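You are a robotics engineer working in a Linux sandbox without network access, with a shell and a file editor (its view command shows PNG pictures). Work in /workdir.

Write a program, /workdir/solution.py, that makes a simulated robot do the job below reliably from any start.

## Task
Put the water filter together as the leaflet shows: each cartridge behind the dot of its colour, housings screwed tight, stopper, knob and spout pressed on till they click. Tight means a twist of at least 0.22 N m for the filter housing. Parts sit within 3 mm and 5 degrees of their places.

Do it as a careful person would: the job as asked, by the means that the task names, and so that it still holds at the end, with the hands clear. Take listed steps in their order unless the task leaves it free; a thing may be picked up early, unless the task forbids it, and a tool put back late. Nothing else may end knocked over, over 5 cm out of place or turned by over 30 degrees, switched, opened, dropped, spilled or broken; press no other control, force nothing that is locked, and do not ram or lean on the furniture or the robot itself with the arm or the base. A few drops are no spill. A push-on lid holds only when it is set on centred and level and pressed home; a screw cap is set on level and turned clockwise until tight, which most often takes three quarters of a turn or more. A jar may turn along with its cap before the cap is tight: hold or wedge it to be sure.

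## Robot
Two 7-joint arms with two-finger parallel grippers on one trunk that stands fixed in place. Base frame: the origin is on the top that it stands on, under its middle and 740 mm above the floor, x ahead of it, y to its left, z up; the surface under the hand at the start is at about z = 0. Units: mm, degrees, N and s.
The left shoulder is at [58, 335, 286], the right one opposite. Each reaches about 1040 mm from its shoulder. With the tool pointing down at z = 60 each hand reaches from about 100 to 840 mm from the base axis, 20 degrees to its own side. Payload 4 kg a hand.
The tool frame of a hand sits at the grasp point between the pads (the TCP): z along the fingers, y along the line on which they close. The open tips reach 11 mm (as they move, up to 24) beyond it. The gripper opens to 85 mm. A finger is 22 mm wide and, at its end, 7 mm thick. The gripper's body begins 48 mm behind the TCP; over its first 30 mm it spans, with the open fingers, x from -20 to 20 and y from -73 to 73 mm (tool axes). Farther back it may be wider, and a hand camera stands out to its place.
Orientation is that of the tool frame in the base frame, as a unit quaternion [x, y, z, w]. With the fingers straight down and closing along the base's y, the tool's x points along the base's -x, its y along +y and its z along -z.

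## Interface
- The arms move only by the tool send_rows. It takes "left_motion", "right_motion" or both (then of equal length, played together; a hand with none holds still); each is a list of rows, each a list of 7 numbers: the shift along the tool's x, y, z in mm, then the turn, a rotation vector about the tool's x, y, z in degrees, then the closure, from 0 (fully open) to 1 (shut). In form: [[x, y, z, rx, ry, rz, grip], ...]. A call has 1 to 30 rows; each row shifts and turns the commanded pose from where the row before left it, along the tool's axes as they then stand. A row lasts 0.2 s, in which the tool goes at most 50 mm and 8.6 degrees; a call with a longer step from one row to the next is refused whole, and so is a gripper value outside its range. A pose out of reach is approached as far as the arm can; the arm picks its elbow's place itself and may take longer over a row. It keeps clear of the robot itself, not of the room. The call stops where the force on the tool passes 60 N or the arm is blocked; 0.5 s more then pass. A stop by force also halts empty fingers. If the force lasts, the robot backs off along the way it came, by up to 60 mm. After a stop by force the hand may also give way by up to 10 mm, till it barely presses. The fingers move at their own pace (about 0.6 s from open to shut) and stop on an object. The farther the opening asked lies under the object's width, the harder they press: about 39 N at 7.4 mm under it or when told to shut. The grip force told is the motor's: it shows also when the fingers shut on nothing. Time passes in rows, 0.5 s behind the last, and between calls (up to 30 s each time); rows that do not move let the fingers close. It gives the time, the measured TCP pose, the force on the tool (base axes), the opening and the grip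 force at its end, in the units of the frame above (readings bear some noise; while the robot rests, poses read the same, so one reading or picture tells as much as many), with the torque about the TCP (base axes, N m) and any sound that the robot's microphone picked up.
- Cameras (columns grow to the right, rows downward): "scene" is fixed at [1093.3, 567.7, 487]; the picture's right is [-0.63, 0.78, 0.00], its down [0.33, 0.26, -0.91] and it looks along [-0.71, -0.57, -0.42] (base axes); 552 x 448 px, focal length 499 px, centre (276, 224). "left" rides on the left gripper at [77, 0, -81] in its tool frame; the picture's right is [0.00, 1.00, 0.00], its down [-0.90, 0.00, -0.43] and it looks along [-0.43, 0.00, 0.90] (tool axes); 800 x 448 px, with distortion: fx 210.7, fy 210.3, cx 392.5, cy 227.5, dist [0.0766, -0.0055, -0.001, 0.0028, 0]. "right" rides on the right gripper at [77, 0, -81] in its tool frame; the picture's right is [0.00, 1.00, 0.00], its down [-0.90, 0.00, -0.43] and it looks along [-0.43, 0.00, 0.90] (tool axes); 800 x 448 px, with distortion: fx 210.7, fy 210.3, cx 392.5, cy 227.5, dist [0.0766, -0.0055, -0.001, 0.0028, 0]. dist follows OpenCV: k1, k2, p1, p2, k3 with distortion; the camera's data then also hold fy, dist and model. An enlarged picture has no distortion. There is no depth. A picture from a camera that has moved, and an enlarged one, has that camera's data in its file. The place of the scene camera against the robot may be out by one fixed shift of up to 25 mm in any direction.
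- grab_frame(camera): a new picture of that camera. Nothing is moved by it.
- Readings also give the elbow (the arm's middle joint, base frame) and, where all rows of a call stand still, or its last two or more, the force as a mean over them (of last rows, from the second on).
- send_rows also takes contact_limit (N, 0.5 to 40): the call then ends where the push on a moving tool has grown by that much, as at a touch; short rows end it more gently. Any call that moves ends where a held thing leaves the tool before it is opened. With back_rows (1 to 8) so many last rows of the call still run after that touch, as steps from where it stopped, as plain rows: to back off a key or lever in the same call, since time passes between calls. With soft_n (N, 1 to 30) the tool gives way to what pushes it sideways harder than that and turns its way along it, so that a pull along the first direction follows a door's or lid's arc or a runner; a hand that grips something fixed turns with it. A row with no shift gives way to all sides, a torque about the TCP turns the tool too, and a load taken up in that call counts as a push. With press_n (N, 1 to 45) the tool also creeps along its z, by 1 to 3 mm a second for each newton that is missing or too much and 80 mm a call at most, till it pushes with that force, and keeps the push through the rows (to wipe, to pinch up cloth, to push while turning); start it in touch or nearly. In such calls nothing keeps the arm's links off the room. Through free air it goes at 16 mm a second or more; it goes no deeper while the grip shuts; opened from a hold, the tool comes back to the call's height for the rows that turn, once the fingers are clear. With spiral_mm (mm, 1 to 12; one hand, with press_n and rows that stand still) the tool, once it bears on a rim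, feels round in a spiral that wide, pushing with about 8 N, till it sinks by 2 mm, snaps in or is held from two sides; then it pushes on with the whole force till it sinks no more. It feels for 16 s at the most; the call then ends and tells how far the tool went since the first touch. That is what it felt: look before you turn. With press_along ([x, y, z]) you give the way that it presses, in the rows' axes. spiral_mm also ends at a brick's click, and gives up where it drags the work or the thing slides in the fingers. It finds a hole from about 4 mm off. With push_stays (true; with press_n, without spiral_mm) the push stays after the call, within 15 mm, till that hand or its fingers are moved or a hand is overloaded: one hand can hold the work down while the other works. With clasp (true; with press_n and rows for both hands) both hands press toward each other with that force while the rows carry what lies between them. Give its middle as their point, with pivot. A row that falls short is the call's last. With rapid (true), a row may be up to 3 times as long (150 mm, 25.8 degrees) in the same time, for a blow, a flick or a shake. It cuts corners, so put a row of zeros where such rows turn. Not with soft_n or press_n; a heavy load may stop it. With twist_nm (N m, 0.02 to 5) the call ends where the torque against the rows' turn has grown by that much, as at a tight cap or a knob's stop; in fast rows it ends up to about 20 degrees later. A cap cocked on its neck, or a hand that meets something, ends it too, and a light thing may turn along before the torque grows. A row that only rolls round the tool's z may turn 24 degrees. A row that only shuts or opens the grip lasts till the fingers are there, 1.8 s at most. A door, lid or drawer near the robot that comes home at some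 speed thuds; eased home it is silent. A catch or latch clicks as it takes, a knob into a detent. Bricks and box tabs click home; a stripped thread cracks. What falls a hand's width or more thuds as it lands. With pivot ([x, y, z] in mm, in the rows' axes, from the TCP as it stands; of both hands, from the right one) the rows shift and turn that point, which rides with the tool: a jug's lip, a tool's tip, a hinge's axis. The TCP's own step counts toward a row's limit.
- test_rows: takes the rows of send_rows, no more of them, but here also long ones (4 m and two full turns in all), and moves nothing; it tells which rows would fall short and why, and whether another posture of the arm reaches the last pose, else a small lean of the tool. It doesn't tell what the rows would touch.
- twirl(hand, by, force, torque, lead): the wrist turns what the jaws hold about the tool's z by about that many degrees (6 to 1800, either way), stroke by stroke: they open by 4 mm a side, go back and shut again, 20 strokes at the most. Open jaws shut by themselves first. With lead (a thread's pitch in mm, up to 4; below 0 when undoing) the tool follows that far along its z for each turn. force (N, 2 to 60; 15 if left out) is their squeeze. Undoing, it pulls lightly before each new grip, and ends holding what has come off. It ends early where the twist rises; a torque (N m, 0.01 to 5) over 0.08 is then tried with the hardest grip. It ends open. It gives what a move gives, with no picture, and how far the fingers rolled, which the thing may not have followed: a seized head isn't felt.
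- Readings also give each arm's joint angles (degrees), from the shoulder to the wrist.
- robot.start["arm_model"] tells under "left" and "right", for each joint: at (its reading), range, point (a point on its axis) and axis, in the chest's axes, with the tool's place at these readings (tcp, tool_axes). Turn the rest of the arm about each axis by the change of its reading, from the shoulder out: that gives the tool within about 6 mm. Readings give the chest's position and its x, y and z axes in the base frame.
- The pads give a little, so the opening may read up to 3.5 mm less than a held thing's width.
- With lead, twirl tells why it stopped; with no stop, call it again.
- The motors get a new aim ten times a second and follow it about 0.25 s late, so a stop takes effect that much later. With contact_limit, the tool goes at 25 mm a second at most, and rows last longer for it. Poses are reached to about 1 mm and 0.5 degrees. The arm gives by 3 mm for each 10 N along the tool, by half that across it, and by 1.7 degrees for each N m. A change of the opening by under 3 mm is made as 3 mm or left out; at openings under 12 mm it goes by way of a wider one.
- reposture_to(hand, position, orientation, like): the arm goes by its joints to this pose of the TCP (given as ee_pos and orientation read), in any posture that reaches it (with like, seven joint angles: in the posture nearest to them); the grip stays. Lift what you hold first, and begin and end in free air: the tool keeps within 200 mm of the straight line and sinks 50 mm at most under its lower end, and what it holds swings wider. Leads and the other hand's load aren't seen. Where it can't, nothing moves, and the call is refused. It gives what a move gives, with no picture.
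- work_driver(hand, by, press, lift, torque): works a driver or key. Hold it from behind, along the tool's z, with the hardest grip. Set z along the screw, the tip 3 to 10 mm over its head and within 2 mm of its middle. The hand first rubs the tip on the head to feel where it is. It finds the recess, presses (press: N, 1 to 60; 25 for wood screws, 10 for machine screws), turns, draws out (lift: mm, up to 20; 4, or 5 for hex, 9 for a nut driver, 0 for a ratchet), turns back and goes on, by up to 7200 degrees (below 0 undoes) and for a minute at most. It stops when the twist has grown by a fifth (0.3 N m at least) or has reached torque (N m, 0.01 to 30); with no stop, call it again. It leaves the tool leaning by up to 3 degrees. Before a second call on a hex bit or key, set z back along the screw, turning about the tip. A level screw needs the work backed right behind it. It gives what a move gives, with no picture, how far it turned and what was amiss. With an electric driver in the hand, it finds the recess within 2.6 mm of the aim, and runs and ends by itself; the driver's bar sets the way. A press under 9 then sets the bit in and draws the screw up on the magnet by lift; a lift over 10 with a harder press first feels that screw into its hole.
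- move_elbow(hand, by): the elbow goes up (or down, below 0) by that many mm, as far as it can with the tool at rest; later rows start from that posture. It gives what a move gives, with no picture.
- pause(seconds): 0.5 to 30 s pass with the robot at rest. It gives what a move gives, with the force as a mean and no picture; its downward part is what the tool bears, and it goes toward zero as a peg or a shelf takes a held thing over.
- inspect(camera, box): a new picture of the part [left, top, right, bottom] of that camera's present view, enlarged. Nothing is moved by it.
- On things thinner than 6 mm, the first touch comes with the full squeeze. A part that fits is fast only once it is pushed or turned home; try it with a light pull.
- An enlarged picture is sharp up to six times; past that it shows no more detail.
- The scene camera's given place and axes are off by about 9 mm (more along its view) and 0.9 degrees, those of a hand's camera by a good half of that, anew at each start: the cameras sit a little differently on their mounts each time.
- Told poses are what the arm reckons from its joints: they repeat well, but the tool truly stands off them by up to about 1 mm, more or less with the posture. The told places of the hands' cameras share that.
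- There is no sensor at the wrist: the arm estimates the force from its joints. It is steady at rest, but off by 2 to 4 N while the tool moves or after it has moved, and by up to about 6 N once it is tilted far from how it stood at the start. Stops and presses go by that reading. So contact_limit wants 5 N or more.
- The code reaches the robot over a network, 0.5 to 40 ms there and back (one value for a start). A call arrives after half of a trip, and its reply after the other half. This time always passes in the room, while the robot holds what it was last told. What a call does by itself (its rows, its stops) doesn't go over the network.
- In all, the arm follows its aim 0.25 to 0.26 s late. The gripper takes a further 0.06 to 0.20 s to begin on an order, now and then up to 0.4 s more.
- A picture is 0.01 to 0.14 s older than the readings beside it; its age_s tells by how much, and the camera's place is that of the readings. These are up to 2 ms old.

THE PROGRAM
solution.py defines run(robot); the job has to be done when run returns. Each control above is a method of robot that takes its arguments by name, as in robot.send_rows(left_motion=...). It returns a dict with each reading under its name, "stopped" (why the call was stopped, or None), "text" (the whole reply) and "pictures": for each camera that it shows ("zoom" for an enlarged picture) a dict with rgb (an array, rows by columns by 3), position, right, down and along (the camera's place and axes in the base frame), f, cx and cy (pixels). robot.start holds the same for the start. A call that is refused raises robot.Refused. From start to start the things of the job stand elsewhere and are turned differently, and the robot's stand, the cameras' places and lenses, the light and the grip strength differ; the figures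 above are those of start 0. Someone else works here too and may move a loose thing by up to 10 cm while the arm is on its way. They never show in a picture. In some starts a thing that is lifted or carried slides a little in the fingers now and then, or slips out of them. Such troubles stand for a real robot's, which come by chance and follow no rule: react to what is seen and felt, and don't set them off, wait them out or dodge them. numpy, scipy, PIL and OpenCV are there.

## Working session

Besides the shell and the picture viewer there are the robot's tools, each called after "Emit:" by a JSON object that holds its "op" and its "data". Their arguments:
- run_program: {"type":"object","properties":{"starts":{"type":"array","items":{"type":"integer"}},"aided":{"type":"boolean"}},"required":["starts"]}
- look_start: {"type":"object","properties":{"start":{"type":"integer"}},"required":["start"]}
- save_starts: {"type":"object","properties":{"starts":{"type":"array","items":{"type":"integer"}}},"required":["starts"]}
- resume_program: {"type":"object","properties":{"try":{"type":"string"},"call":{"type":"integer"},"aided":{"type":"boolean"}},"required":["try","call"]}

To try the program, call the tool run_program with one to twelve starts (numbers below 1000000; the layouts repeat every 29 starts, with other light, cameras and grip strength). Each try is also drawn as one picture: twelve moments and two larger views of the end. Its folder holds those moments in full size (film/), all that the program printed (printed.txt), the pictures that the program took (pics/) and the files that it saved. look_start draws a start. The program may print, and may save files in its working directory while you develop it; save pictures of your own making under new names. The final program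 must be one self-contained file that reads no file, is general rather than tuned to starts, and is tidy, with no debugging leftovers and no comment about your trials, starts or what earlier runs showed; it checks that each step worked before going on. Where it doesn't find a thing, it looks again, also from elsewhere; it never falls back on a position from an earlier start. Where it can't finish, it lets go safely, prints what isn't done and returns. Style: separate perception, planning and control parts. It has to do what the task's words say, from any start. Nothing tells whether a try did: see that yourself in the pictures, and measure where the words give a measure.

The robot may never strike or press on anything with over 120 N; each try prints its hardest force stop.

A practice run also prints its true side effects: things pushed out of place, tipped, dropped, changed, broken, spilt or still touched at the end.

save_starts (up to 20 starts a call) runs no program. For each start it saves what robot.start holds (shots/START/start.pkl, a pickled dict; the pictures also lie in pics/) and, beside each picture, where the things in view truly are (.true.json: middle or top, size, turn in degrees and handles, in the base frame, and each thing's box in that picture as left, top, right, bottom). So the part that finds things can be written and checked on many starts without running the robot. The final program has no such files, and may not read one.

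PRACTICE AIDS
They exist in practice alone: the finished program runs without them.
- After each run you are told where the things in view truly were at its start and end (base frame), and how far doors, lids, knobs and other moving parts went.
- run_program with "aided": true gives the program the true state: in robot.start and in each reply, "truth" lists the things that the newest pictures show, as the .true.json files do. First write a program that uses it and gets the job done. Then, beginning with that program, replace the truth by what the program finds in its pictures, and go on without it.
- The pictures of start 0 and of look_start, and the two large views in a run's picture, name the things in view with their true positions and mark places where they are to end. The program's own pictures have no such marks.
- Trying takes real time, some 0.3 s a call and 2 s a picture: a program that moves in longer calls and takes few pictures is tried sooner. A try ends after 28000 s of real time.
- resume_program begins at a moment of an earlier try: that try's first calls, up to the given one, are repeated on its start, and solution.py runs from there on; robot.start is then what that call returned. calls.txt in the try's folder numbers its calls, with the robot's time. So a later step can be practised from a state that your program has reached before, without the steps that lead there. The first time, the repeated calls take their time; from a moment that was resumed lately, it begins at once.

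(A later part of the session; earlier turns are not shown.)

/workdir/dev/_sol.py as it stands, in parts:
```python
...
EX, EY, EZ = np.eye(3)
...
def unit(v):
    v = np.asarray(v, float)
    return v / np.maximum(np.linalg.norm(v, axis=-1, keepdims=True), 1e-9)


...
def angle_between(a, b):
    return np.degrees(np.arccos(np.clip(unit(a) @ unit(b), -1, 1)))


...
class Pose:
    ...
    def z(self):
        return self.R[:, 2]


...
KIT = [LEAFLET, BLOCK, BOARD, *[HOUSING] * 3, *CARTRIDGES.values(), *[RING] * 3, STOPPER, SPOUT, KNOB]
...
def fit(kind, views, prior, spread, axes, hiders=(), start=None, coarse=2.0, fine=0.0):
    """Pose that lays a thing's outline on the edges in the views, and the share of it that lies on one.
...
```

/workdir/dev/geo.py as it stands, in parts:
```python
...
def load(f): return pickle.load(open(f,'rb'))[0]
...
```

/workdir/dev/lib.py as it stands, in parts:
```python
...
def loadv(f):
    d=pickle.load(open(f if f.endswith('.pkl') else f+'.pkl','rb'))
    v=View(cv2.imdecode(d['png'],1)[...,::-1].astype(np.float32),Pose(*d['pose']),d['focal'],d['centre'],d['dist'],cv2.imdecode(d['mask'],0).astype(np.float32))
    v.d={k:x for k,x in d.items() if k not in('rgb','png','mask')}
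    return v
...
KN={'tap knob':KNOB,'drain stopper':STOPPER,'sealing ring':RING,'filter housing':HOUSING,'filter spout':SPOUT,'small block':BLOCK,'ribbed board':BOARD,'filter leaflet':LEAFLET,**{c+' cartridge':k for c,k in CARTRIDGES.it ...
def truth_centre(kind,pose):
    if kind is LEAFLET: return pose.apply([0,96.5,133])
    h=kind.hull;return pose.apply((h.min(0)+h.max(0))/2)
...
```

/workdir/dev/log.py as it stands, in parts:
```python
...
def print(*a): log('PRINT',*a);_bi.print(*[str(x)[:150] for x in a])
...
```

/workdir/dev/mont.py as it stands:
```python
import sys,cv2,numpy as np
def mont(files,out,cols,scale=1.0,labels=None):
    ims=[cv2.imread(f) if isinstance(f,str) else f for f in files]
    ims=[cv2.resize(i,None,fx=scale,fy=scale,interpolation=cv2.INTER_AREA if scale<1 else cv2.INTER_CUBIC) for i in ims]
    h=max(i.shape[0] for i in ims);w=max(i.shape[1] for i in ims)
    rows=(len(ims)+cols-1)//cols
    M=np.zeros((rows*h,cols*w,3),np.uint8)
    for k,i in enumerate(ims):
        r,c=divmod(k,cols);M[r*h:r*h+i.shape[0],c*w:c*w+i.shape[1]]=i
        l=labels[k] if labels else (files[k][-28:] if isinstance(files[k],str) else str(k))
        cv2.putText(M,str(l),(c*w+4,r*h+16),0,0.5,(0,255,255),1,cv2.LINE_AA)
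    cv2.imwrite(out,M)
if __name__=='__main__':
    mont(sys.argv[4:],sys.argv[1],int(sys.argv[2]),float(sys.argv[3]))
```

```bash
cd /workdir && cat > dev/t20.py <<'EOF'
import sys;sys.path.insert(0,'dev')
from lib import *
K={k.name:k for k in KIT}
for f in sorted(glob.glob(sys.argv[1]+'/fit*.pkl')):
    d=pickle.load(open(f,'rb'));sp=np.array(d['spread'])
    if not(abs(sp[1]-.3)<1e-6 or abs(sp[1]-.7)<1e-6 and sp[3]==2): continue
    v=loadv(f);k=K[d['kind']];prior=Pose(*d['prior']);y=d['axes'][:,1];y=unit(y*[1,1,0]);axes=np.c_[np.cross(y,EZ),y,EZ]
    T=[t for t in d['truth'] if KN.get(t['name']) is k];t=min(T,key=lambda t:np.linalg.norm(truth_centre(k,prior)-t['centre'])) if T else None
    e=lambda P:np.round((truth_centre(k,P)-t['centre'])@axes,1).tolist() if t else ''
    S=[fit(k,[v],prior,[.12,.12,z,.08,.08,.08],axes,coarse=c,fine=.25) for z,c in((1.5,2),(6,3))];s=S[S[1][1]>S[0][1]+.05]
    F=fit(k,[v],s[0],[2,.3,2,.4,3,.5],axes,fine=.25)
    print(f[9:16],f[-7:-4],k.name[:7],'p%.0f'%angle_between(d['axes'][:,2],-EZ),'prior',e(prior),'slid %.2f %.2f'%(S[0][1],S[1][1]),e(s[0]),'free %.2f'%F[1],e(F[0]),'%.0f/%s'%(angle_between(F[0].z*np.sign(F[0].z[2]),EZ),t and t['tilt']))
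EOF
(python3 dev/t20.py 'runs/017_start[56][8]' > dev/o/a.txt & python3 dev/t20.py 'runs/017_start6[03]' > dev/o/b.txt; wait); cat dev/o/a.txt dev/o/b.txt | sort -k3,3 | sed 's/start//; s/, / /g'
```

```text
58 043 black c p15 prior [0.6 -0.6 -0.0] slid 0.64 0.33 [0.6 0.0 -0.5] free 0.78 [0.9 0.0 -0.2] 1/1
60 048 black c p30 prior [-0.5 -0.5 0.7] slid 0.49 0.27 [-0.5 -0.0 -0.4] free 0.68 [-4.2 0.0 1.9] 4/1
68 043 black c p30 prior [-0.5 -0.1 0.2] slid 0.33 0.28 [-0.3 -0.3 1.4] free 0.77 [0.2 -0.9 -0.0] 1/1
58 061 housing p0 prior [-1.4 -0.6 -0.9] slid 0.54 0.66 [-1.3 -0.2 -0.2] free 0.71 [-0.9 -0.1 -0.3] 0/0
58 067 housing p0 prior [1.0 -1.1 2.9] slid 0.65 0.66 [1.0 -1.0 -1.0] free 0.70 [0.8 -0.9 -1.3] 0/0
58 073 housing p50 prior [0.5 -1.1 -0.7] slid 0.70 0.70 [-0.9 -1.0 -0.6] free 0.72 [-0.8 -0.8 -0.0] 0/0
58 078 housing p0 prior [-0.3 0.0 2.6] slid 0.60 0.63 [-0.3 0.2 -0.5] free 0.74 [-0.4 0.4 -0.2] 1/1
60 066 housing p0 prior [0.6 0.4 -1.0] slid 0.59 0.60 [0.6 0.4 -0.5] free 0.60 [3.3 0.4 -0.6] 3/1
60 072 housing p0 prior [0.1 0.7 -0.3] slid 0.66 0.66 [0.1 0.7 -0.3] free 0.71 [-0.1 0.5 -0.2] 0/0
60 078 housing p75 prior [0.3 0.3 -0.5] slid 0.50 0.48 [0.3 0.2 1.0] free 0.79 [-1.3 -0.9 0.3] 1/1
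60 083 housing p1 prior [1.1 -0.3 -1.1] slid 0.45 0.45 [1.1 -0.3 -1.3] free 0.63 [1.0 -0.6 -2.4] 1/1
68 061 housing p0 prior [-0.0 1.0 -0.6] slid 0.50 0.50 [0.0 1.0 -0.3] free 0.59 [3.1 1.0 -0.0] 3/1
68 067 housing p0 prior [-1.0 0.7 -1.0] slid 0.55 0.55 [-1.0 0.7 0.3] free 0.70 [-0.3 0.4 -0.4] 0/1
68 076 housing p2 prior [0.7 0.2 0.1] slid 0.63 0.56 [0.6 -0.1 -0.5] free 0.64 [1.1 -0.3 -0.8] 88/92
68 084 housing p75 prior [0.5 -0.3 -1.6] slid 0.59 0.61 [0.5 -0.3 -0.0] free 0.83 [0.0 -0.3 0.0] 1/1
68 089 housing p0 prior [0.4 0.5 -1.0] slid 0.45 0.46 [0.4 0.5 0.3] free 0.70 [1.6 0.4 -0.9] 1/1
58 004 knob p0 prior [-0.2 -0.3 0.8] slid 0.62 0.63 [-0.2 -0.2 0.7] free 0.72 [-1.1 0.1 1.5] 1/1
60 004 knob p0 prior [1.2 -0.3 0.7] slid 0.71 0.71 [1.2 -0.3 0.7] free 0.74 [0.4 -0.4 1.6] 0/0
63 004 knob p0 prior [0.6 -0.3 0.8] slid 0.74 0.74 [0.6 -0.3 1.2] free 0.74 [0.7 -0.2 1.0] 0/0
68 004 knob p0 prior [0.7 -0.7 0.1] slid 0.72 0.72 [0.7 -0.6 1.1] free 0.74 [0.6 -0.5 1.3] 0/1
58 049 orange  p30 prior [1.1 -0.7 1.0] slid 0.19 0.20 [1.0 -0.6 -0.9] free 0.80 [-3.5 0.3 2.3] 5/1
60 054 orange  p45 prior [-0.3 0.2 0.2] slid 0.62 0.35 [-0.5 -0.3 1.7] free 0.94 [-0.8 -0.4 0.2] 0/0
68 049 orange  p45 prior [-0.5 0.0 0.6] slid 1.00 0.34 [0.2 -0.5 1.0] free 0.99 [0.1 -0.6 0.6] 0/0
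58 016 ring p0 prior [-0.8 1.1 -0.2] slid 0.69 0.69 [-0.8 0.9 -0.9] free 0.70 [-0.4 0.9 -1.0] 2/0
58 022 ring p0 prior [-0.5 -1.5 0.6] slid 0.25 0.25 [-0.5 -1.4 0.2] free 0.63 [2.0 -1.0 -2.9] 4/1
58 028 ring p0 prior [-0.2 -1.8 0.5] slid 0.20 0.19 [-0.2 -1.8 0.4] free 0.59 [3.3 -1.5 -4.1] 4/0
60 016 ring p0 prior [1.7 -0.6 -0.5] slid 0.65 0.60 [1.2 -1.1 -1.9] free 0.70 [1.0 -1.0 -1.3] 2/1
60 022 ring p0 prior [0.5 -0.9 -0.1] slid 0.69 0.69 [0.4 -0.9 -0.2] free 0.71 [0.5 -1.0 -0.2] 1/0
60 031 ring p0 prior [0.5 -0.8 0.5] slid 0.70 0.70 [0.6 -0.7 -0.0] free 0.71 [0.9 -0.8 -0.2] 1/0
63 016 ring p0 prior [0.3 0.8 0.6] slid 0.63 0.70 [0.4 0.3 -0.5] free 0.76 [0.5 0.1 -0.3] 2/0
63 021 ring p0 prior [0.1 -1.9 -0.4] slid 0.35 0.63 [0.7 -1.0 2.5] free 0.71 [1.2 -1.0 0.6] 1/1
63 027 ring p0 prior [0.5 -0.6 0.4] slid 0.56 0.57 [0.9 -0.1 -1.2] free 0.51 [1.5 0.2 -0.1] 0/0
68 016 ring p0 prior [0.5 1.6 -0.2] slid 0.50 0.61 [0.7 0.9 0.5] free 0.71 [1.2 0.7 -0.7] 1/0
68 022 ring p0 prior [-0.1 -1.3 -0.3] slid 0.23 0.24 [-0.1 -1.2 -0.3] free 0.62 [2.0 -0.7 -1.5] 2/2
68 028 ring p0 prior [-1.5 -1.0 -0.5] slid 0.30 0.32 [-1.5 -1.0 2.5] free 0.69 [1.3 -0.4 -1.0] 2/0
58 084 spout p0 prior [-0.8 -0.4 -0.5] slid 0.63 0.63 [-0.8 -0.4 -0.6] free 0.69 [-1.9 -0.3 -1.2] 3/0
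60 089 spout p0 prior [-1.2 -0.4 -0.4] slid 0.62 0.61 [-1.2 -0.2 -1.3] free 0.69 [-2.2 0.1 -1.6] 2/0
68 095 spout p75 prior [-1.1 0.9 -2.2] slid 0.55 0.55 [-1.1 0.8 -1.2] free 0.69 [-0.1 0.8 -1.5] 1/1
68 100 spout p0 prior [-1.9 0.3 -0.0] slid 0.60 0.58 [-1.9 0.3 1.3] free 0.66 [-2.8 0.2 0.2] 2/0
58 010 stopper p0 prior [-0.3 0.2 -0.3] slid 0.62 0.55 [-0.4 0.5 -0.1] free 0.65 [-0.4 0.7 0.0] 1/1
60 010 stopper p0 prior [0.4 0.3 0.3] slid 0.57 0.48 [0.4 -0.4 1.0] free 0.63 [0.2 -0.8 1.2] 1/1
63 010 stopper p0 prior [-0.4 -0.6 0.8] slid 0.54 0.53 [-0.4 -0.6 0.6] free 0.59 [-0.0 -0.3 0.2] 0/0
68 010 stopper p0 prior [1.4 0.1 -0.3] slid 0.56 0.56 [1.4 0.0 -0.3] free 0.61 [1.0 -0.1 0.3] 1/0
58 037 white c p15 prior [0.9 -0.6 1.3] slid 0.76 0.73 [1.0 -0.2 0.9] free 0.80 [0.8 -0.2 0.6] 0/0
60 040 white c p15 prior [-0.7 -1.3 1.0] slid 0.76 0.69 [-0.7 -0.9 0.9] free 0.80 [-0.4 -0.9 1.1] 0/0
60 042 white c p11 prior [-0.6 0.2 2.5] slid 0.53 0.51 [-0.6 0.2 2.6] free 0.77 [-0.5 0.1 0.6] 3/3
68 037 white c p15 prior [-0.7 0.8 0.5] slid 0.64 0.49 [-0.7 0.3 0.8] free 0.76 [-0.3 0.2 0.0] 1/1
```

```bash
cd /workdir; ls; wc -l src/*.py dev/*.py dev/*.sh; cat src/00_head.py src/10_models.py src/11_kinds.py
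```

```text
bak
dev
pics
runs
shots
solution.py
src
start0
   162 src/00_head.py
    57 src/10_models.py
    67 src/11_kinds.py
   107 src/12_kin.py
   181 src/20_views.py
   100 src/21_base.py
   151 src/22_fit.py
   176 src/23_scene.py
   154 src/31_world.py
   203 src/32_grips.py
   120 src/40_control.py
   179 src/41_looking.py
   239 src/42_handling.py
   159 src/50_job.py
  2055 dev/_sol.py
    43 dev/dbg.py
     7 dev/ed.py
    92 dev/ex_common.py
    22 dev/ex_tail.py
    57 dev/exlib.py
    52 dev/geo.py
    14 dev/layouts.py
    33 dev/lib.py
    86 dev/log.py
   165 dev/mock.py
    14 dev/mont.py
    23 dev/plot.py
    17 dev/plot2.py
    11 dev/showfit.py
    19 dev/sum.py
    12 dev/t1.py
    25 dev/t10.py
    19 dev/t11.py
    19 dev/t12.py
    10 dev/t13.py
    23 dev/t14.py
     9 dev/t15.py
    24 dev/t16.py
    30 dev/t17.py
    10 dev/t18.py
    12 dev/t19.py
    19 dev/t2.py
    12 dev/t20.py
    23 dev/t3.py
    37 dev/t4.py
    15 dev/t5.py
    13 dev/t6.py
     9 dev/t7.py
    31 dev/t8.py
    24 dev/t9.py
     1 dev/b.sh
     1 dev/ex.sh
     2 dev/mm.sh
     1 dev/pr.sh
  5146 total
"""Assembles the water filter: knob and stopper, rings, cartridges, housings, spout.

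The file has four parts: geometry helpers, perception, planning and control;
the job at the end strings them together. Units are mm, degrees and N.
"""
import math
from dataclasses import dataclass, field, replace
from functools import cached_property
from itertools import permutations, product

import cv2
import numpy as np
from scipy.ndimage import gaussian_filter1d, maximum_filter
from scipy.optimize import least_squares
from scipy.sparse.csgraph import dijkstra
from scipy.spatial.transform import Rotation

# ======================================================================
# Geometry helpers
# ======================================================================

EX, EY, EZ = np.eye(3)
HANDS = ("left", "right")


def other_hand(hand):
    return HANDS[1 - HANDS.index(hand)]


def unit(v):
    v = np.asarray(v, float)
    return v / np.maximum(np.linalg.norm(v, axis=-1, keepdims=True), 1e-9)


def turn(axis, degrees):
    """Rotation matrix about an axis."""
    return Rotation.from_rotvec(unit(axis) * degrees, degrees=True).as_matrix()


def rotvec(matrix):
    return Rotation.from_matrix(matrix).as_rotvec(degrees=True)


def from_rotvec(vector):
    return Rotation.from_rotvec(vector, degrees=True).as_matrix()


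def heading(v):
    return np.degrees(np.arctan2(v[1], v[0]))


def angle_between(a, b):
    return np.degrees(np.arccos(np.clip(unit(a) @ unit(b), -1, 1)))


def align(a, b):
    """Smallest rotation that takes direction a to direction b."""
    axis = np.cross(a, b)
    if np.linalg.norm(axis) < 1e-9:
        axis = np.cross(a, EX if abs(unit(a)[0]) < 0.9 else EY)
    return turn(axis, angle_between(a, b))


@dataclass
class Pose:
    p: np.ndarray
    R: np.ndarray = field(default_factory=lambda: np.eye(3))

    def __post_init__(self):
        self.p = np.asarray(self.p, float)

    def __matmul__(self, other):
        return Pose(self.p + self.R @ other.p, self.R @ other.R)

    def inv(self):
        return Pose(-self.R.T @ self.p, self.R.T)

    def apply(self, points):
        return np.asarray(points, float) @ self.R.T + self.p

    def local(self, points):
        return (np.asarray(points, float) - self.p) @ self.R

    def shifted(self, by):
        return Pose(self.p + by, self.R)

    def turned(self, rotation, about):
        """The pose after a rotation about a point, both given in the outer frame."""
        return Pose(about + rotation @ (self.p - about), rotation @ self.R)

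    def raised(self, by):
        return self.shifted(EZ * by)

    def backed(self, by):
        """The pose drawn back along its own z."""
        return self.shifted(-self.z * by)

    def toward(self, other, share):
        return Pose(self.p + share * (other.p - self.p),
                    self.R @ from_rotvec(share * rotvec(self.R.T @ other.R)))

    def gap(self, other):
        """Distance and angle to another pose."""
        return np.linalg.norm(other.p - self.p), np.linalg.norm(rotvec(self.R.T @ other.R))

    @property
    def z(self):
        return self.R[:, 2]


def tool_down(yaw, pitch=0.0, roll=0.0):
    """Tool orientation, fingers down; pitch leans it about the closing line, roll across it."""
    return turn(EZ, yaw) @ np.diag([-1.0, 1.0, -1.0]) @ turn(EX, roll) @ turn(EY, pitch)


def flat_pose(x, y, yaw, z=0.0):
    return Pose([x, y, z], turn(EZ, yaw))


def circle(radius, count):
    angles = np.arange(count) * 2 * np.pi / count
    return radius * np.c_[np.cos(angles), np.sin(angles), np.zeros(count)]


@dataclass
class Solid:
    """A box, or a cylinder along its own z that may be bored through, given by half sizes."""
    pose: Pose
    half: tuple
    round: bool = False
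    bore: float = -np.inf

    def placed(self, pose):
        return replace(self, pose=pose @ self.pose)

    def distance(self, points):
        local = np.abs(self.pose.local(points))
        x, y, z = local[..., 0], local[..., 1], local[..., 2]
        if self.round:
            radius = np.hypot(x, y)
            gaps = np.maximum(radius - self.half[0], self.bore - radius), z - self.half[2]
        else:
            gaps = x - self.half[0], y - self.half[1], z - self.half[2]
        return np.sqrt(sum(np.maximum(gap, 0) ** 2 for gap in gaps)) + np.minimum(np.maximum.reduce(gaps), 0)


def rod(a, b, radius, bore=-np.inf):
    a, b = np.asarray(a, float), np.asarray(b, float)
    return Solid(Pose((a + b) / 2, align(EZ, b - a)), (radius, radius, np.linalg.norm(b - a) / 2), True, bore)


def clearance(solids, centres, radii, enough=60.0):
    """Least distance of each set of spheres from the solids, told up to `enough`."""
    least = np.full(centres.shape[:-2], enough)
    flat = centres.reshape(-1, 3)
    middles = np.array([solid.pose.p for solid in solids]).reshape(-1, 3)
    away = np.linalg.norm(middles - middles.clip(flat.min(0), flat.max(0)), axis=1) - np.max(radii)
    for solid, gap in zip(solids, away):
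        if gap < math.hypot(*solid.half) + enough:
            least = np.minimum(least, (solid.distance(centres) - radii).min(-1))
    return least


# ======================================================================
# Shapes of the kit and of the gripper
# ======================================================================

# The filter's base, in its own frame: origin on the table under its middle,
# x toward the spout's end, y toward the wall.
DECK = 30.0
BASE_HALF = np.array([165.0, 65.0])
BOSSES = np.array([[-115.0, 15.0], [-25.0, 15.0], [65.0, 15.0]])
DOTS = BOSSES - [0.0, 58.0]
DRAIN_HOLE = np.array([-70.0, -43.0])
SPOUT_HOLE = np.array([135.0, 28.0])
TAP_STEM = np.array([135.0, -36.0])
MARKS = [(dot, 10.2) for dot in DOTS] + [(DRAIN_HOLE, 9.2), (SPOUT_HOLE, 9.2)]
BOSS_RADIUS, BOSS_TOP, SPIGOT_TOP, STEM_TOP = 21.5, 44.0, 60.0, 41.0
BACK_WALL, SIDE_WALL = 385.0, -630.0

FULL_OPENING = 85.0


def room_solids(base):
    """Table, walls, the robot's mast and the filter's base."""
    solids = [Solid(Pose([0, 0, -500]), (3000, 3000, 500)),
              Solid(base @ Pose([0, BACK_WALL + 500, 0]), (3000, 500, 3000)),
              Solid(base @ Pose([SIDE_WALL - 500, 0, 0]), (500, 3000, 3000)),
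              rod([0, 0, 0], [0, 0, 70], 49), Solid(Pose([-22, 0, 80]), (105, 30, 20)),
              rod([0, 0, 90], [-240, 0, 1090], 26),
              Solid(base.raised(DECK / 2), (*BASE_HALF, DECK / 2)),
              Solid(base.raised(3), (BASE_HALF[0] + 24, 12, 3)),
              rod(base.apply([*TAP_STEM, DECK]), base.apply([*TAP_STEM, STEM_TOP]), 3.5)]
    for boss in BOSSES:
        foot = base.apply([*boss, DECK])
        solids += [rod(foot, base.apply([*boss, BOSS_TOP]), BOSS_RADIUS),
                   rod(foot, base.apply([*boss, SPIGOT_TOP]), 5)]
    return solids


def fingertip(opening):
    """How far the fingertips reach beyond the TCP at an opening."""
    return np.sqrt(57.1 ** 2 - (opening / 2 - 4.9) ** 2) - 32.0


def hand_spheres(opening):
    """The gripper with its camera as rows of x, y, z, radius in the tool frame."""
    tip, y = fingertip(opening), opening / 2
    knuckle = np.array([0, 59, -63 - 24 * opening / FULL_OPENING])
    elbow = np.array([0, y + 21, tip - 52])
    finger = [[x, y + 3.6, tip - z, 3.6] for x in (-7.5, 0, 7.5) for z in (3.6, 10)]
    finger += [[x, y + 5.5, tip - z, 5.5] for x in (-6, 6) for z in (19, 29)]
    finger += [[x, y + 12, tip - 40, 11] for x in (-4, 4)]
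    finger += [[*elbow, 13], [*(elbow + knuckle) / 2, 13], [*knuckle, 14], [0, 18, -69, 21]]
    body = [[0, 0, -100, 39], [0, 0, -135, 41], [82, 0, -90, 23], [55, 0, -118, 17],
            [52, 22, -162, 28], [52, -22, -162, 28], [0, 0, -175, 48]]
    finger = np.array(finger, float)
    return np.vstack([finger, finger * [1, -1, 1, 1], body])


@dataclass(eq=False)
class Kind:
    """Shape and colour of a thing in its own frame: origin under its middle, z up as it is mounted."""
    name: str
    colour: str
    solids: list
    rims: list = ()         # circles about z that show as edges: (z, radius)
    reversible: bool = False
    round: bool = True

    @cached_property
    def skin(self):
        """Points all over a thing made of cylinders."""
        return np.vstack([solid.pose.apply(circle(solid.half[0], 4 + int(solid.half[0] / 3.5)) + EZ * z)
                          for solid in self.solids
                          for z in np.linspace(-1, 1, 2 + int(solid.half[2] / 12)) * solid.half[2]])

    @cached_property
    def middle(self):
        return np.average([solid.pose.p for solid in self.solids], 0, [np.prod(solid.half) for solid in self.solids])

    @cached_property
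    def hull(self):
        """Points on the thing that span it."""
        square = np.array([[1, 1, 0], [1, -1, 0], [-1, -1, 0], [-1, 1, 0]])
        return np.vstack([solid.pose.apply(((circle(1, 12) if solid.round else square) + EZ * end) * solid.half)
                          for solid in self.solids for end in (-1, 1)])


def stack(*discs):
    """Cylinders about z from (radius, bottom, top)."""
    return [rod(EZ * bottom, EZ * top, radius) for radius, bottom, top in discs]


def spout_arch():
    bends = np.radians(np.arange(0, 181, 36))
    line = [[0, 0, 38], *np.c_[22.2 * (1 - np.cos(bends)), 0 * bends, 97.8 + 22.2 * np.sin(bends)], [44.4, 0, 85]]
    return [rod(a, b, 4.6) for a, b in zip(line, line[1:])]


KNOB = Kind("knob", "grey", stack((14.5, 0, 19), (12.8, 19, 21)), [(0, 14.5), (18.7, 14.3), (21, 12.1), (0, 3.6)])
STOPPER = Kind("stopper", "red", stack((3.8, 0, 11), (8.9, 11, 27.6), (7.6, 27.6, 29)),
               [(11, 8.9), (27.6, 8.6), (29, 7.2)])
RING = Kind("ring", "red", [rod([0, 0, 0], [0, 0, 4], 28.1, 22.3)],
            [(z, radius) for z in (0.7, 3.3) for radius in (28.0, 22.4)], True)
CARTRIDGES = {colour: Kind(colour + " cartridge", colour, stack((17.8, 0, 88)),
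                           [(0, 17.9), (88, 17.9), (0, 7.5), (88, 7.5), (0.6, 5.3), (87.4, 5.3)], True)
              for colour in ("white", "black", "orange")}
HOUSING = Kind("housing", "blue", stack((28.6, 0, 17), (26.3, 17, 107), (16.4, 107, 123.5)),
               [(0, 28.6), (16.6, 28.6), (0, 22.6), (102, 26.6), (106.2, 26.4), (107.8, 25), (123.8, 15.3)])
SPOUT = Kind("spout", "any", stack((3.8, 0, 11), (16, 11, 16.5), (10.6, 16.5, 38)) + spout_arch(),
             [(11, 16), (16.5, 16), (37, 10.5)], round=False)
BLOCK = Kind("block", "wood", [Solid(Pose([0, 0, 11]), (60, 35, 11))], round=False)
BOARD = Kind("board", "wood", [Solid(Pose([0, 0, 4]), (115, 40, 4))]
             + [Solid(Pose([0, y, 12.5]), (105, 2.5, 4.5)) for y in (-12, 12)], round=False)
LEAFLET = Kind("leaflet", "white", [Solid(Pose([0, 0, 0], turn(EX, -27)) @ Pose([0, 1, 148.5]), (210, 1, 148.5))],
               round=False)
KIT = [LEAFLET, BLOCK, BOARD, *[HOUSING] * 3, *CARTRIDGES.values(), *[RING] * 3, STOPPER, SPOUT, KNOB]

# What holds a part at the start, and at which height.
HOLDERS = {RING: (BOARD, 17.0), STOPPER: (BLOCK, 11.0), SPOUT: (BLOCK, 11.0)}

# Heights of a part's foot on the base: where it may first touch, where it is let go or fastened from, where it ends.
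LEVELS = {KNOB: (41.0, 31.0, 30.0), STOPPER: (30.0, 20.0, 19.0), SPOUT: (30.0, 20.0, 19.0), RING: (46.0, 44.6, 30.0),
          HOUSING: (132.0, 40.0, 34.0), **{kind: (60.0, 44.0, 44.0) for kind in CARTRIDGES.values()}}
```

```bash
cd /workdir; cat src/31_world.py src/32_grips.py
```

```text
# ======================================================================
# Planning: obstacles, postures and routes
# ======================================================================

FREE_AIR = 24.0


class Planner:
    """Finds clear postures and routes for one arm among solids, the other arm standing still."""

    def __init__(self, arms, joints, hand, solids):
        self.arm, self.now, self.solids = arms[hand], joints[hand], solids
        other = other_hand(hand)
        points, _, tcp, R = (v[0] for v in arms[other].forward(joints[other][None]))
        self.robot = [rod(arm.shoulder * [1, 1, 0], arm.shoulder + 55 * EZ, 56) for arm in arms.values()]
        self.stranger = [self.robot[HANDS.index(other)], rod(points[1], points[3], 66), rod(points[3], points[5], 62),
                         Solid(Pose(points[3]), (62, 62, 62)), Solid(Pose(points[5]), (55, 55, 55)),
                         Solid(Pose(tcp, R) @ Pose([28, 0, -140]), (80, 76, 166))]

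    def hand_clearance(self, poses, spheres):
        """Room around the hand, and what it holds, at each tool pose."""
        centres = np.stack([pose.apply(spheres[:, :3]) for pose in poses])
        return np.minimum(clearance(self.solids, centres, spheres[:, 3]),
                          clearance(self.robot + self.stranger, centres, spheres[:, 3]) - 12)

    def link_clearance(self, q):
        """Room around the arm's links, less what their rough shapes may be off by."""
        points, _, tcp, R = self.arm.forward(q)
        shoulder, elbow, wrist = points[:, 1], points[:, 3], points[:, 5]
        flange = tcp - 200 * R[..., 2]
        centres = np.stack([shoulder + s * (elbow - shoulder) for s in (0.3, 0.45, 0.6, 0.75, 0.88, 1)]
                           + [elbow + s * (wrist - elbow) for s in (0.2, 0.4, 0.6, 0.8, 1)]
                           + [wrist + s * (flange - wrist) for s in (0.5, 1)], 1)
        radii = np.array([52, 50, 50, 52, 58, 64, 56, 50, 46, 48, 56, 50, 46], float)
        least = clearance(self.solids + self.stranger, centres, radii)
        return np.minimum(least, clearance(self.robot, centres[:, 8:], radii[8:])) - 10

    def clearance(self, q, spheres):
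        _, _, tcp, R = self.arm.forward(q)
        centres = tcp[:, None] + spheres[:, :3] @ R.transpose(0, 2, 1)
        return np.minimum.reduce([self.link_clearance(q) + 12, clearance(self.solids, centres, spheres[:, 3]),
                                  clearance(self.robot + self.stranger, centres, spheres[:, 3]) - 12])

    def effort(self, q, since):
        """About the seconds it takes to go from one posture to others."""
        change = np.abs(q - since)
        return change[..., :6].max(-1) / 20 + change[..., 6] / 100

    def posture(self, poses, since=None, margin=6.0):
        """Best (cost, posture) at the first pose from which straight moves lead through the rest."""
        q = self.arm.postures(poses[0])
        if not len(q):
            return None
        since = self.now if since is None else since
        near, error = self.arm.settle(since[None], poses[0].p, poses[0].R, rounds=12)
        q = np.vstack([q, near[error < 1]])
        path, fine = q[:, None], np.ones(len(q), bool)
        for start, end in zip(poses, poses[1:]):
            more, keeps_up = self.arm.follow(path[:, -1], start, end)
            path, fine = np.concatenate([path, more], 1), fine & keeps_up
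        limits = self.arm.margin(path).min(1)
        fine &= limits > margin
        if not fine.any():
            return None
        path, limits = path[fine], limits[fine]
        room = self.link_clearance(path.reshape(-1, 7)).reshape(path.shape[:2]).min(1)
        elbow = self.arm.forward(path[:, 0])[0][:, 3, 2]
        cost = (self.effort(path[:, 0], since) + np.maximum(25 - limits, 0) / 3 + np.maximum(35 - room, 0) / 4
                + (710 - elbow) / 60 + np.maximum(15 - np.abs(path[..., 5]).min(1), 0) / 3)
        cost[room < 4] = np.inf
        best = cost.argmin()
        return (cost[best], path[best, 0]) if np.isfinite(cost[best]) else None

    def sweep(self, a, b):
        """Postures along a move by the joints, close enough to test for collisions."""
        change = np.abs(b - a)
        steps = int(max(change[:4].max() / 1.2, change[4:6].max() / 2.5, change[6] / 8)) + 2
        return np.linspace(a, b, steps)

    def waypoints(self, ends):
        """Postures that tend to lie on the way between two: lifted, drawn back, or folded high over the shoulder."""
        nodes = []
        for q in ends:
            pose = self.arm.pose(q)
            outward = unit(pose.p * [1, 1, 0])
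            nodes += [q, np.array([q[0], 0, 0, 80, 0, 100, q[6]]), np.array([q[0], 5, 0, 15, 0, 90, q[6]])]
            for shift in (EZ * 50, EZ * 120, EZ * 220, -pose.z * 70, (outward + EZ) * 90):
                path, keeps_up = self.arm.follow(q[None], pose, pose.shifted(shift))
                nodes += list(path[keeps_up, -1])
        return np.array([[*q[:6], roll] for q in nodes for roll in ends[:, 6]])

    def route(self, goal, spheres, start=None):
        """Postures that lead to the goal by clear joint moves, or None."""
        ends = np.array([self.now if start is None else start, goal])
        least = self.clearance(ends, spheres).min() - 2
        for need in sorted({min(22.0, least), min(11.0, least)}, reverse=True):
            chance, nodes, blocked, passed = np.random.default_rng(0), ends, set(), set()
            for spread in (0, 15, 40, None):
                path = self.search(nodes, spheres, need, blocked, passed)
                if path or spread is None:
                    break
                fresh = chance.normal(chance.choice(nodes, 50), spread) if spread else self.waypoints(ends)
                nodes = np.vstack([nodes, fresh[(self.arm.margin(fresh) > 4) & (self.clearance(fresh, spheres) >= need)]])
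            if path:
                return path
        return None

    def search(self, nodes, spheres, need, blocked, passed):
        """Shortest way from node 0 to node 1; a move is tested only once it lies on such a way."""
        cost = self.effort(nodes[:, None], nodes) + 0.8
        for edge in blocked:
            cost[edge] = cost[edge[::-1]] = np.inf
        for _ in range(80):
            _, before = dijkstra(cost, indices=0, return_predecessors=True)
            if before[1] < 0:
                return None
            way = [1]
            while way[0] != 0:
                way.insert(0, before[way[0]])
            for edge in zip(way, way[1:]):
                if edge not in passed:
                    sweep = self.sweep(*nodes[list(edge)])
                    if any(self.clearance(part, spheres).min() < need for part in (sweep[::6], sweep)):
                        blocked.add(edge)
                        cost[edge] = cost[edge[::-1]] = np.inf
                        break
                    passed.add(edge)
            else:
                return list(nodes[way[1:]])
        return None

    def way_out(self, tool, spheres, directions, least):
        """A straight move into free air, as (shift, least room on the way), or None."""
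        steps, least = np.r_[0, 7, 14, 21, np.arange(30, 261, 10)], max(least, 1)
        for direction in directions:
            room = self.hand_clearance([tool.shifted(direction * step) for step in steps], spheres)
            free = np.flatnonzero((room > np.clip(room.max() - 3, FREE_AIR / 2, FREE_AIR)) & (steps >= least))
            if len(free) and room[1:free[0] + 1].min() > min(room[0], 1.5) - 0.5:
                return direction * steps[free[0]], room[1:free[0] + 1].min()
        return None

    def best_view(self, tools):
        """The tool pose in free air that is easiest to take, as (posture, pose), or None."""
        room = self.hand_clearance(tools, hand_spheres(FULL_OPENING))
        options = [(self.posture([tool]), tool) for tool, clear in zip(tools, room > FREE_AIR) if clear]
        options = [(found[0] + angle_between(tool.z, -EZ) / 10, found[1], tool) for found, tool in options if found]
        return min(options, key=lambda option: option[0])[1:] if options else None

    def parking(self):
        """A posture that holds the hand high over its own shoulder, out of the other arm's way."""
        q = np.array([[swing, -25, 0, 50, 0, 105, roll] for swing in (0, 10, -10)
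                      for roll in (self.now[6].clip(-150, 150), 0, 90, -90, 150)], float)
        return q[self.clearance(q, hand_spheres(FULL_OPENING)).clip(max=20).argmax()]


# ======================================================================
# Planning: grips, picks and placements
# ======================================================================

@dataclass(eq=False)
class Grip:
    """A way to hold a part: the tool's pose in the part's frame, the part's width there and the opening around it."""
    pose: Pose
    width: float
    opening: float
    cost: float

    @property
    def upright(self):
        return self.pose.z[2] < -0.999


def grips(height, width, depth, pitches=(0,), yaws=(0,), cost=0.0, aside=0.0):
    """Grips about a point on a part's axis, with the fingertips `depth` beyond it."""
    return [Grip(Pose(EZ * height, tool_down(yaw, pitch)) @ Pose([0, aside, depth - fingertip(width)]),
                 width, width + slack, cost + extra + abs(pitch) / 12 + (pitch < 0))
            for pitch, yaw, (slack, extra) in product(pitches, yaws, ((16, 0), (9, 6)))]


def usable(kind, options):
    """The grips, cheapest first, by which the open hand comes in without touching the part."""
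    def room(grip):
        spheres = hand_spheres(grip.opening)
        centres = np.stack([grip.pose.backed(by).apply(spheres[:, :3]) for by in range(0, 80, 8)])
        return clearance(kind.solids, centres, spheres[:, 3]).min()

    return sorted((grip for grip in options if room(grip) > 2), key=lambda grip: grip.cost)


GRIPS = {kind: usable(kind, options) for kind, options in {
    KNOB: grips(13, 29, 7) + grips(13, 29, 3, (45, 60, -45, 75), cost=5) + grips(8, 29, 3, (135, -135), cost=9),
    STOPPER: grips(21, 17.5, 6) + grips(23, 17.5, 4, (60, 75, -60, 50), cost=5) + grips(17, 17.5, 4, (135, -135), cost=9),
    RING: [grip for aside in (25, -25) for grip in grips(2, 8, -0.6, aside=aside)],
    **{kind: grips(72, 35.5, 10, (0, 15, -15, 30, -30, 45, -45)) + grips(60, 35.5, 8, (45, 60, -45, -60, 75), cost=3)
       for kind in CARTRIDGES.values()},
    HOUSING: grips(117, 33, 6) + grips(82, 52.6, 13, (60, 50, -50, -60, 75, 40, -40, 90), cost=5)
    + grips(55, 52.6, 13, (60, -50, -60, 75, 90), cost=9) + grips(40, 52.6, 13, (130, -130), cost=12),
    SPOUT: grips(88, 10, 10) + grips(88, 10, 10, yaws=(180,), cost=8)
    + grips(32, 21, 4, (60, 75, -60, 50), range(0, 360, 15), cost=5),
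}.items()}


@dataclass
class Pick:
    """From `posture` the hand comes in against `approach` to the part at `source` and leaves by `lift`."""
    cost: float
    grip: Grip
    source: Pose
    posture: np.ndarray
    approach: np.ndarray
    lift: np.ndarray

    def lifted(self, arm):
        """The posture in which the pick ends."""
        tool = self.source @ self.grip.pose
        return arm.follow(self.posture[None], tool.shifted(self.approach), tool.shifted(self.lift))[0][0, -1]


@dataclass
class Placement:
    """From `posture` the hand comes down against `hover` till the part is at `target` and leaves by `retreat`."""
    cost: float
    target: Pose
    posture: np.ndarray
    hover: np.ndarray
    retreat: np.ndarray


def spins(pose):
    """A pose turned about its own z all the way round, beginning with its x in an upright plane."""
    up = pose.R[2]
    first = heading(up) if abs(up[2]) < 0.9 else 0.0
    return [pose @ flat_pose(0, 0, first + yaw) for yaw in range(0, 360, 15)]


def lookalikes(kind, pose):
    """All poses in which a part fills the same room."""
    poses = [pose] + [pose @ Pose(2 * kind.middle, turn(EX, 180))] * kind.reversible
    return [spun for pose in poses for spun in spins(pose)] if kind.round else poses


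def laden(kind, held, width):
    """Spheres of the hand together with a part at a pose in the tool frame."""
    return np.vstack([hand_spheres(width), np.c_[held.apply(kind.skin), np.zeros(len(kind.skin))]])


LIFTS = unit(np.vstack([EZ, circle(0.4, 6) + EZ, circle(1.3, 8) + EZ, circle(4, 8) + EZ]))


def crowding(room):
    return 2.5 * max(0.0, 6.5 - room)


def fitting(planner, tools, openings):
    """Which tool poses leave room for the hand at each of the openings."""
    return np.all([planner.hand_clearance(tools, hand_spheres(opening)) > 0.3 for opening in openings], 0)


def plan_pick(planner, thing, grip):
    """The easiest way to take a thing by a grip, or None; the planner must not know the thing."""
    sources = lookalikes(thing.kind, thing.pose)
    tools = [source @ grip.pose for source in sources]
    loaded, picks = laden(thing.kind, grip.pose.inv(), grip.width), []
    for source, tool, fits in zip(sources, tools, fitting(planner, tools, (grip.opening, grip.width))):
        if not fits or tool.z[2] > -0.5:
            continue
        way_in = planner.way_out(tool, hand_spheres(grip.opening), [-tool.z], 70)
        way_up = way_in and planner.way_out(tool, loaded, LIFTS, 40)
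        found = way_up and planner.posture([tool.shifted(way_in[0]), tool, tool.shifted(way_up[0])])
        if found:
            cost = grip.cost + found[0] + crowding(way_in[1]) + angle_between(way_up[0], EZ) / 4
            picks.append(Pick(cost, grip, source, found[1], way_in[0], way_up[0]))
    return min(picks, key=lambda pick: pick.cost, default=None)


def plan_placement(planner, neighbours, kind, grip, targets, since):
    """The easiest way to set a part held by a grip down at one of the targets, or None."""
    tools = [target @ grip.pose for target in targets]
    loaded, placements = laden(kind, grip.pose.inv(), grip.width), []
    for target, tool, fits in zip(targets, tools, fitting(planner, tools, (grip.width + 9, grip.width))):
        if not fits or clearance(neighbours, target.apply(kind.skin), 0.0) < -1:
            continue
        steps = np.arange(40, 261, 10)
        free = planner.hand_clearance([tool.raised(step) for step in steps], loaded) > FREE_AIR
        way_down = free.any() and planner.way_out(tool, hand_spheres(grip.width), [EZ], steps[free.argmax()])
        way_back = way_down and planner.way_out(tool, hand_spheres(grip.width + 9), [-tool.z], 70)
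        found = way_back and planner.posture([tool.shifted(way_down[0]), tool, tool.shifted(way_back[0])], since)
        if found:
            cost = found[0] + crowding(min(way_down[1], way_back[1]))
            placements.append(Placement(cost, target, found[1], way_down[0], way_back[0]))
    return min(placements, key=lambda placement: placement.cost, default=None)


def plan_transfer(planners, neighbours, thing, options, goals):
    """The easiest (hand, pick, targets) that brings a thing to a goal, or None.

    `planners` holds a planner and a surcharge for each hand; `goals` are lists of target poses, the best first.
    """
    best, least = None, np.inf
    for grip, (hand, (planner, surcharge)) in product(options, planners.items()):
        if grip.cost + surcharge + 6 > least:
            continue
        pick = plan_pick(planner, thing, grip)
        for rank, targets in enumerate(goals):
            if not pick or pick.cost + surcharge + 3 * rank + 3 > least:
                break
            placement = plan_placement(planner, neighbours, thing.kind, grip, targets, pick.posture)
            cost = placement and pick.cost + placement.cost + surcharge + 3 * rank
            if (placement and cost < least and planner.route(pick.posture, hand_spheres(grip.opening))
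                    and planner.route(placement.posture, laden(thing.kind, grip.pose.inv(), grip.width),
                                      pick.lifted(planner.arm))):
                best, least = (hand, pick, targets), cost
    return best


def spare_spots(scene, thing, near):
    """A few bare places on the table, with room around them, where a thing can wait; those near a point first."""
    points = scene.base.apply([[x, y, 0] for x in range(-440, 441, 30) for y in range(-290, 91, 30)])
    room = clearance(scene.solids(thing)[1:], (points[:, None] + EZ * np.array([[10], [60], [110]])), 0.0, 140.0)
    spots = []
    for i in np.argsort(np.linalg.norm(points - near, axis=1) - 3 * room):
        if (len(spots) < 5 and room[i] > 62 and all(np.linalg.norm(points[i] - spot) > 85 for spot in spots)
                and scene.is_bare(points[i], 45)):
            spots.append(points[i])
    return spots


@dataclass(eq=False)
class Seat:
    """A place on the base, with the part that is mounted there once it is."""
    name: str
    kind: Kind
    foot: Pose
    part: Thing = None
    attempts: int = 0

    def __post_init__(self):
        self.mouth, self.loose, self.home = (self.foot.raised(level) for level in LEVELS[self.kind])

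    def holds(self, thing):
        """Whether a thing is on this seat, fastened or not."""
        offset = self.home.local(thing.middle) - thing.kind.middle
        return np.hypot(*offset[:2]) < 4 and abs(offset[2]) < 9 and abs(thing.pose.z[2]) > 0.99


def leaflet_steps(base, dots):
    """The seats in the leaflet's order; those of one step may be filled in any order."""
    def seat(name, kind, place):
        return Seat(name, kind, base @ Pose([*place, 0]))

    bosses = list(zip(dots, BOSSES))
    return [[seat("knob", KNOB, TAP_STEM), seat("stopper", STOPPER, DRAIN_HOLE)],
            [seat(f"ring behind the {dot} dot", RING, boss) for dot, boss in bosses],
            [seat(f"{dot} cartridge", CARTRIDGES[dot], boss) for dot, boss in bosses],
            [seat(f"housing behind the {dot} dot", HOUSING, boss) for dot, boss in bosses],
            [seat("spout", SPOUT, SPOUT_HOLE)]]
```

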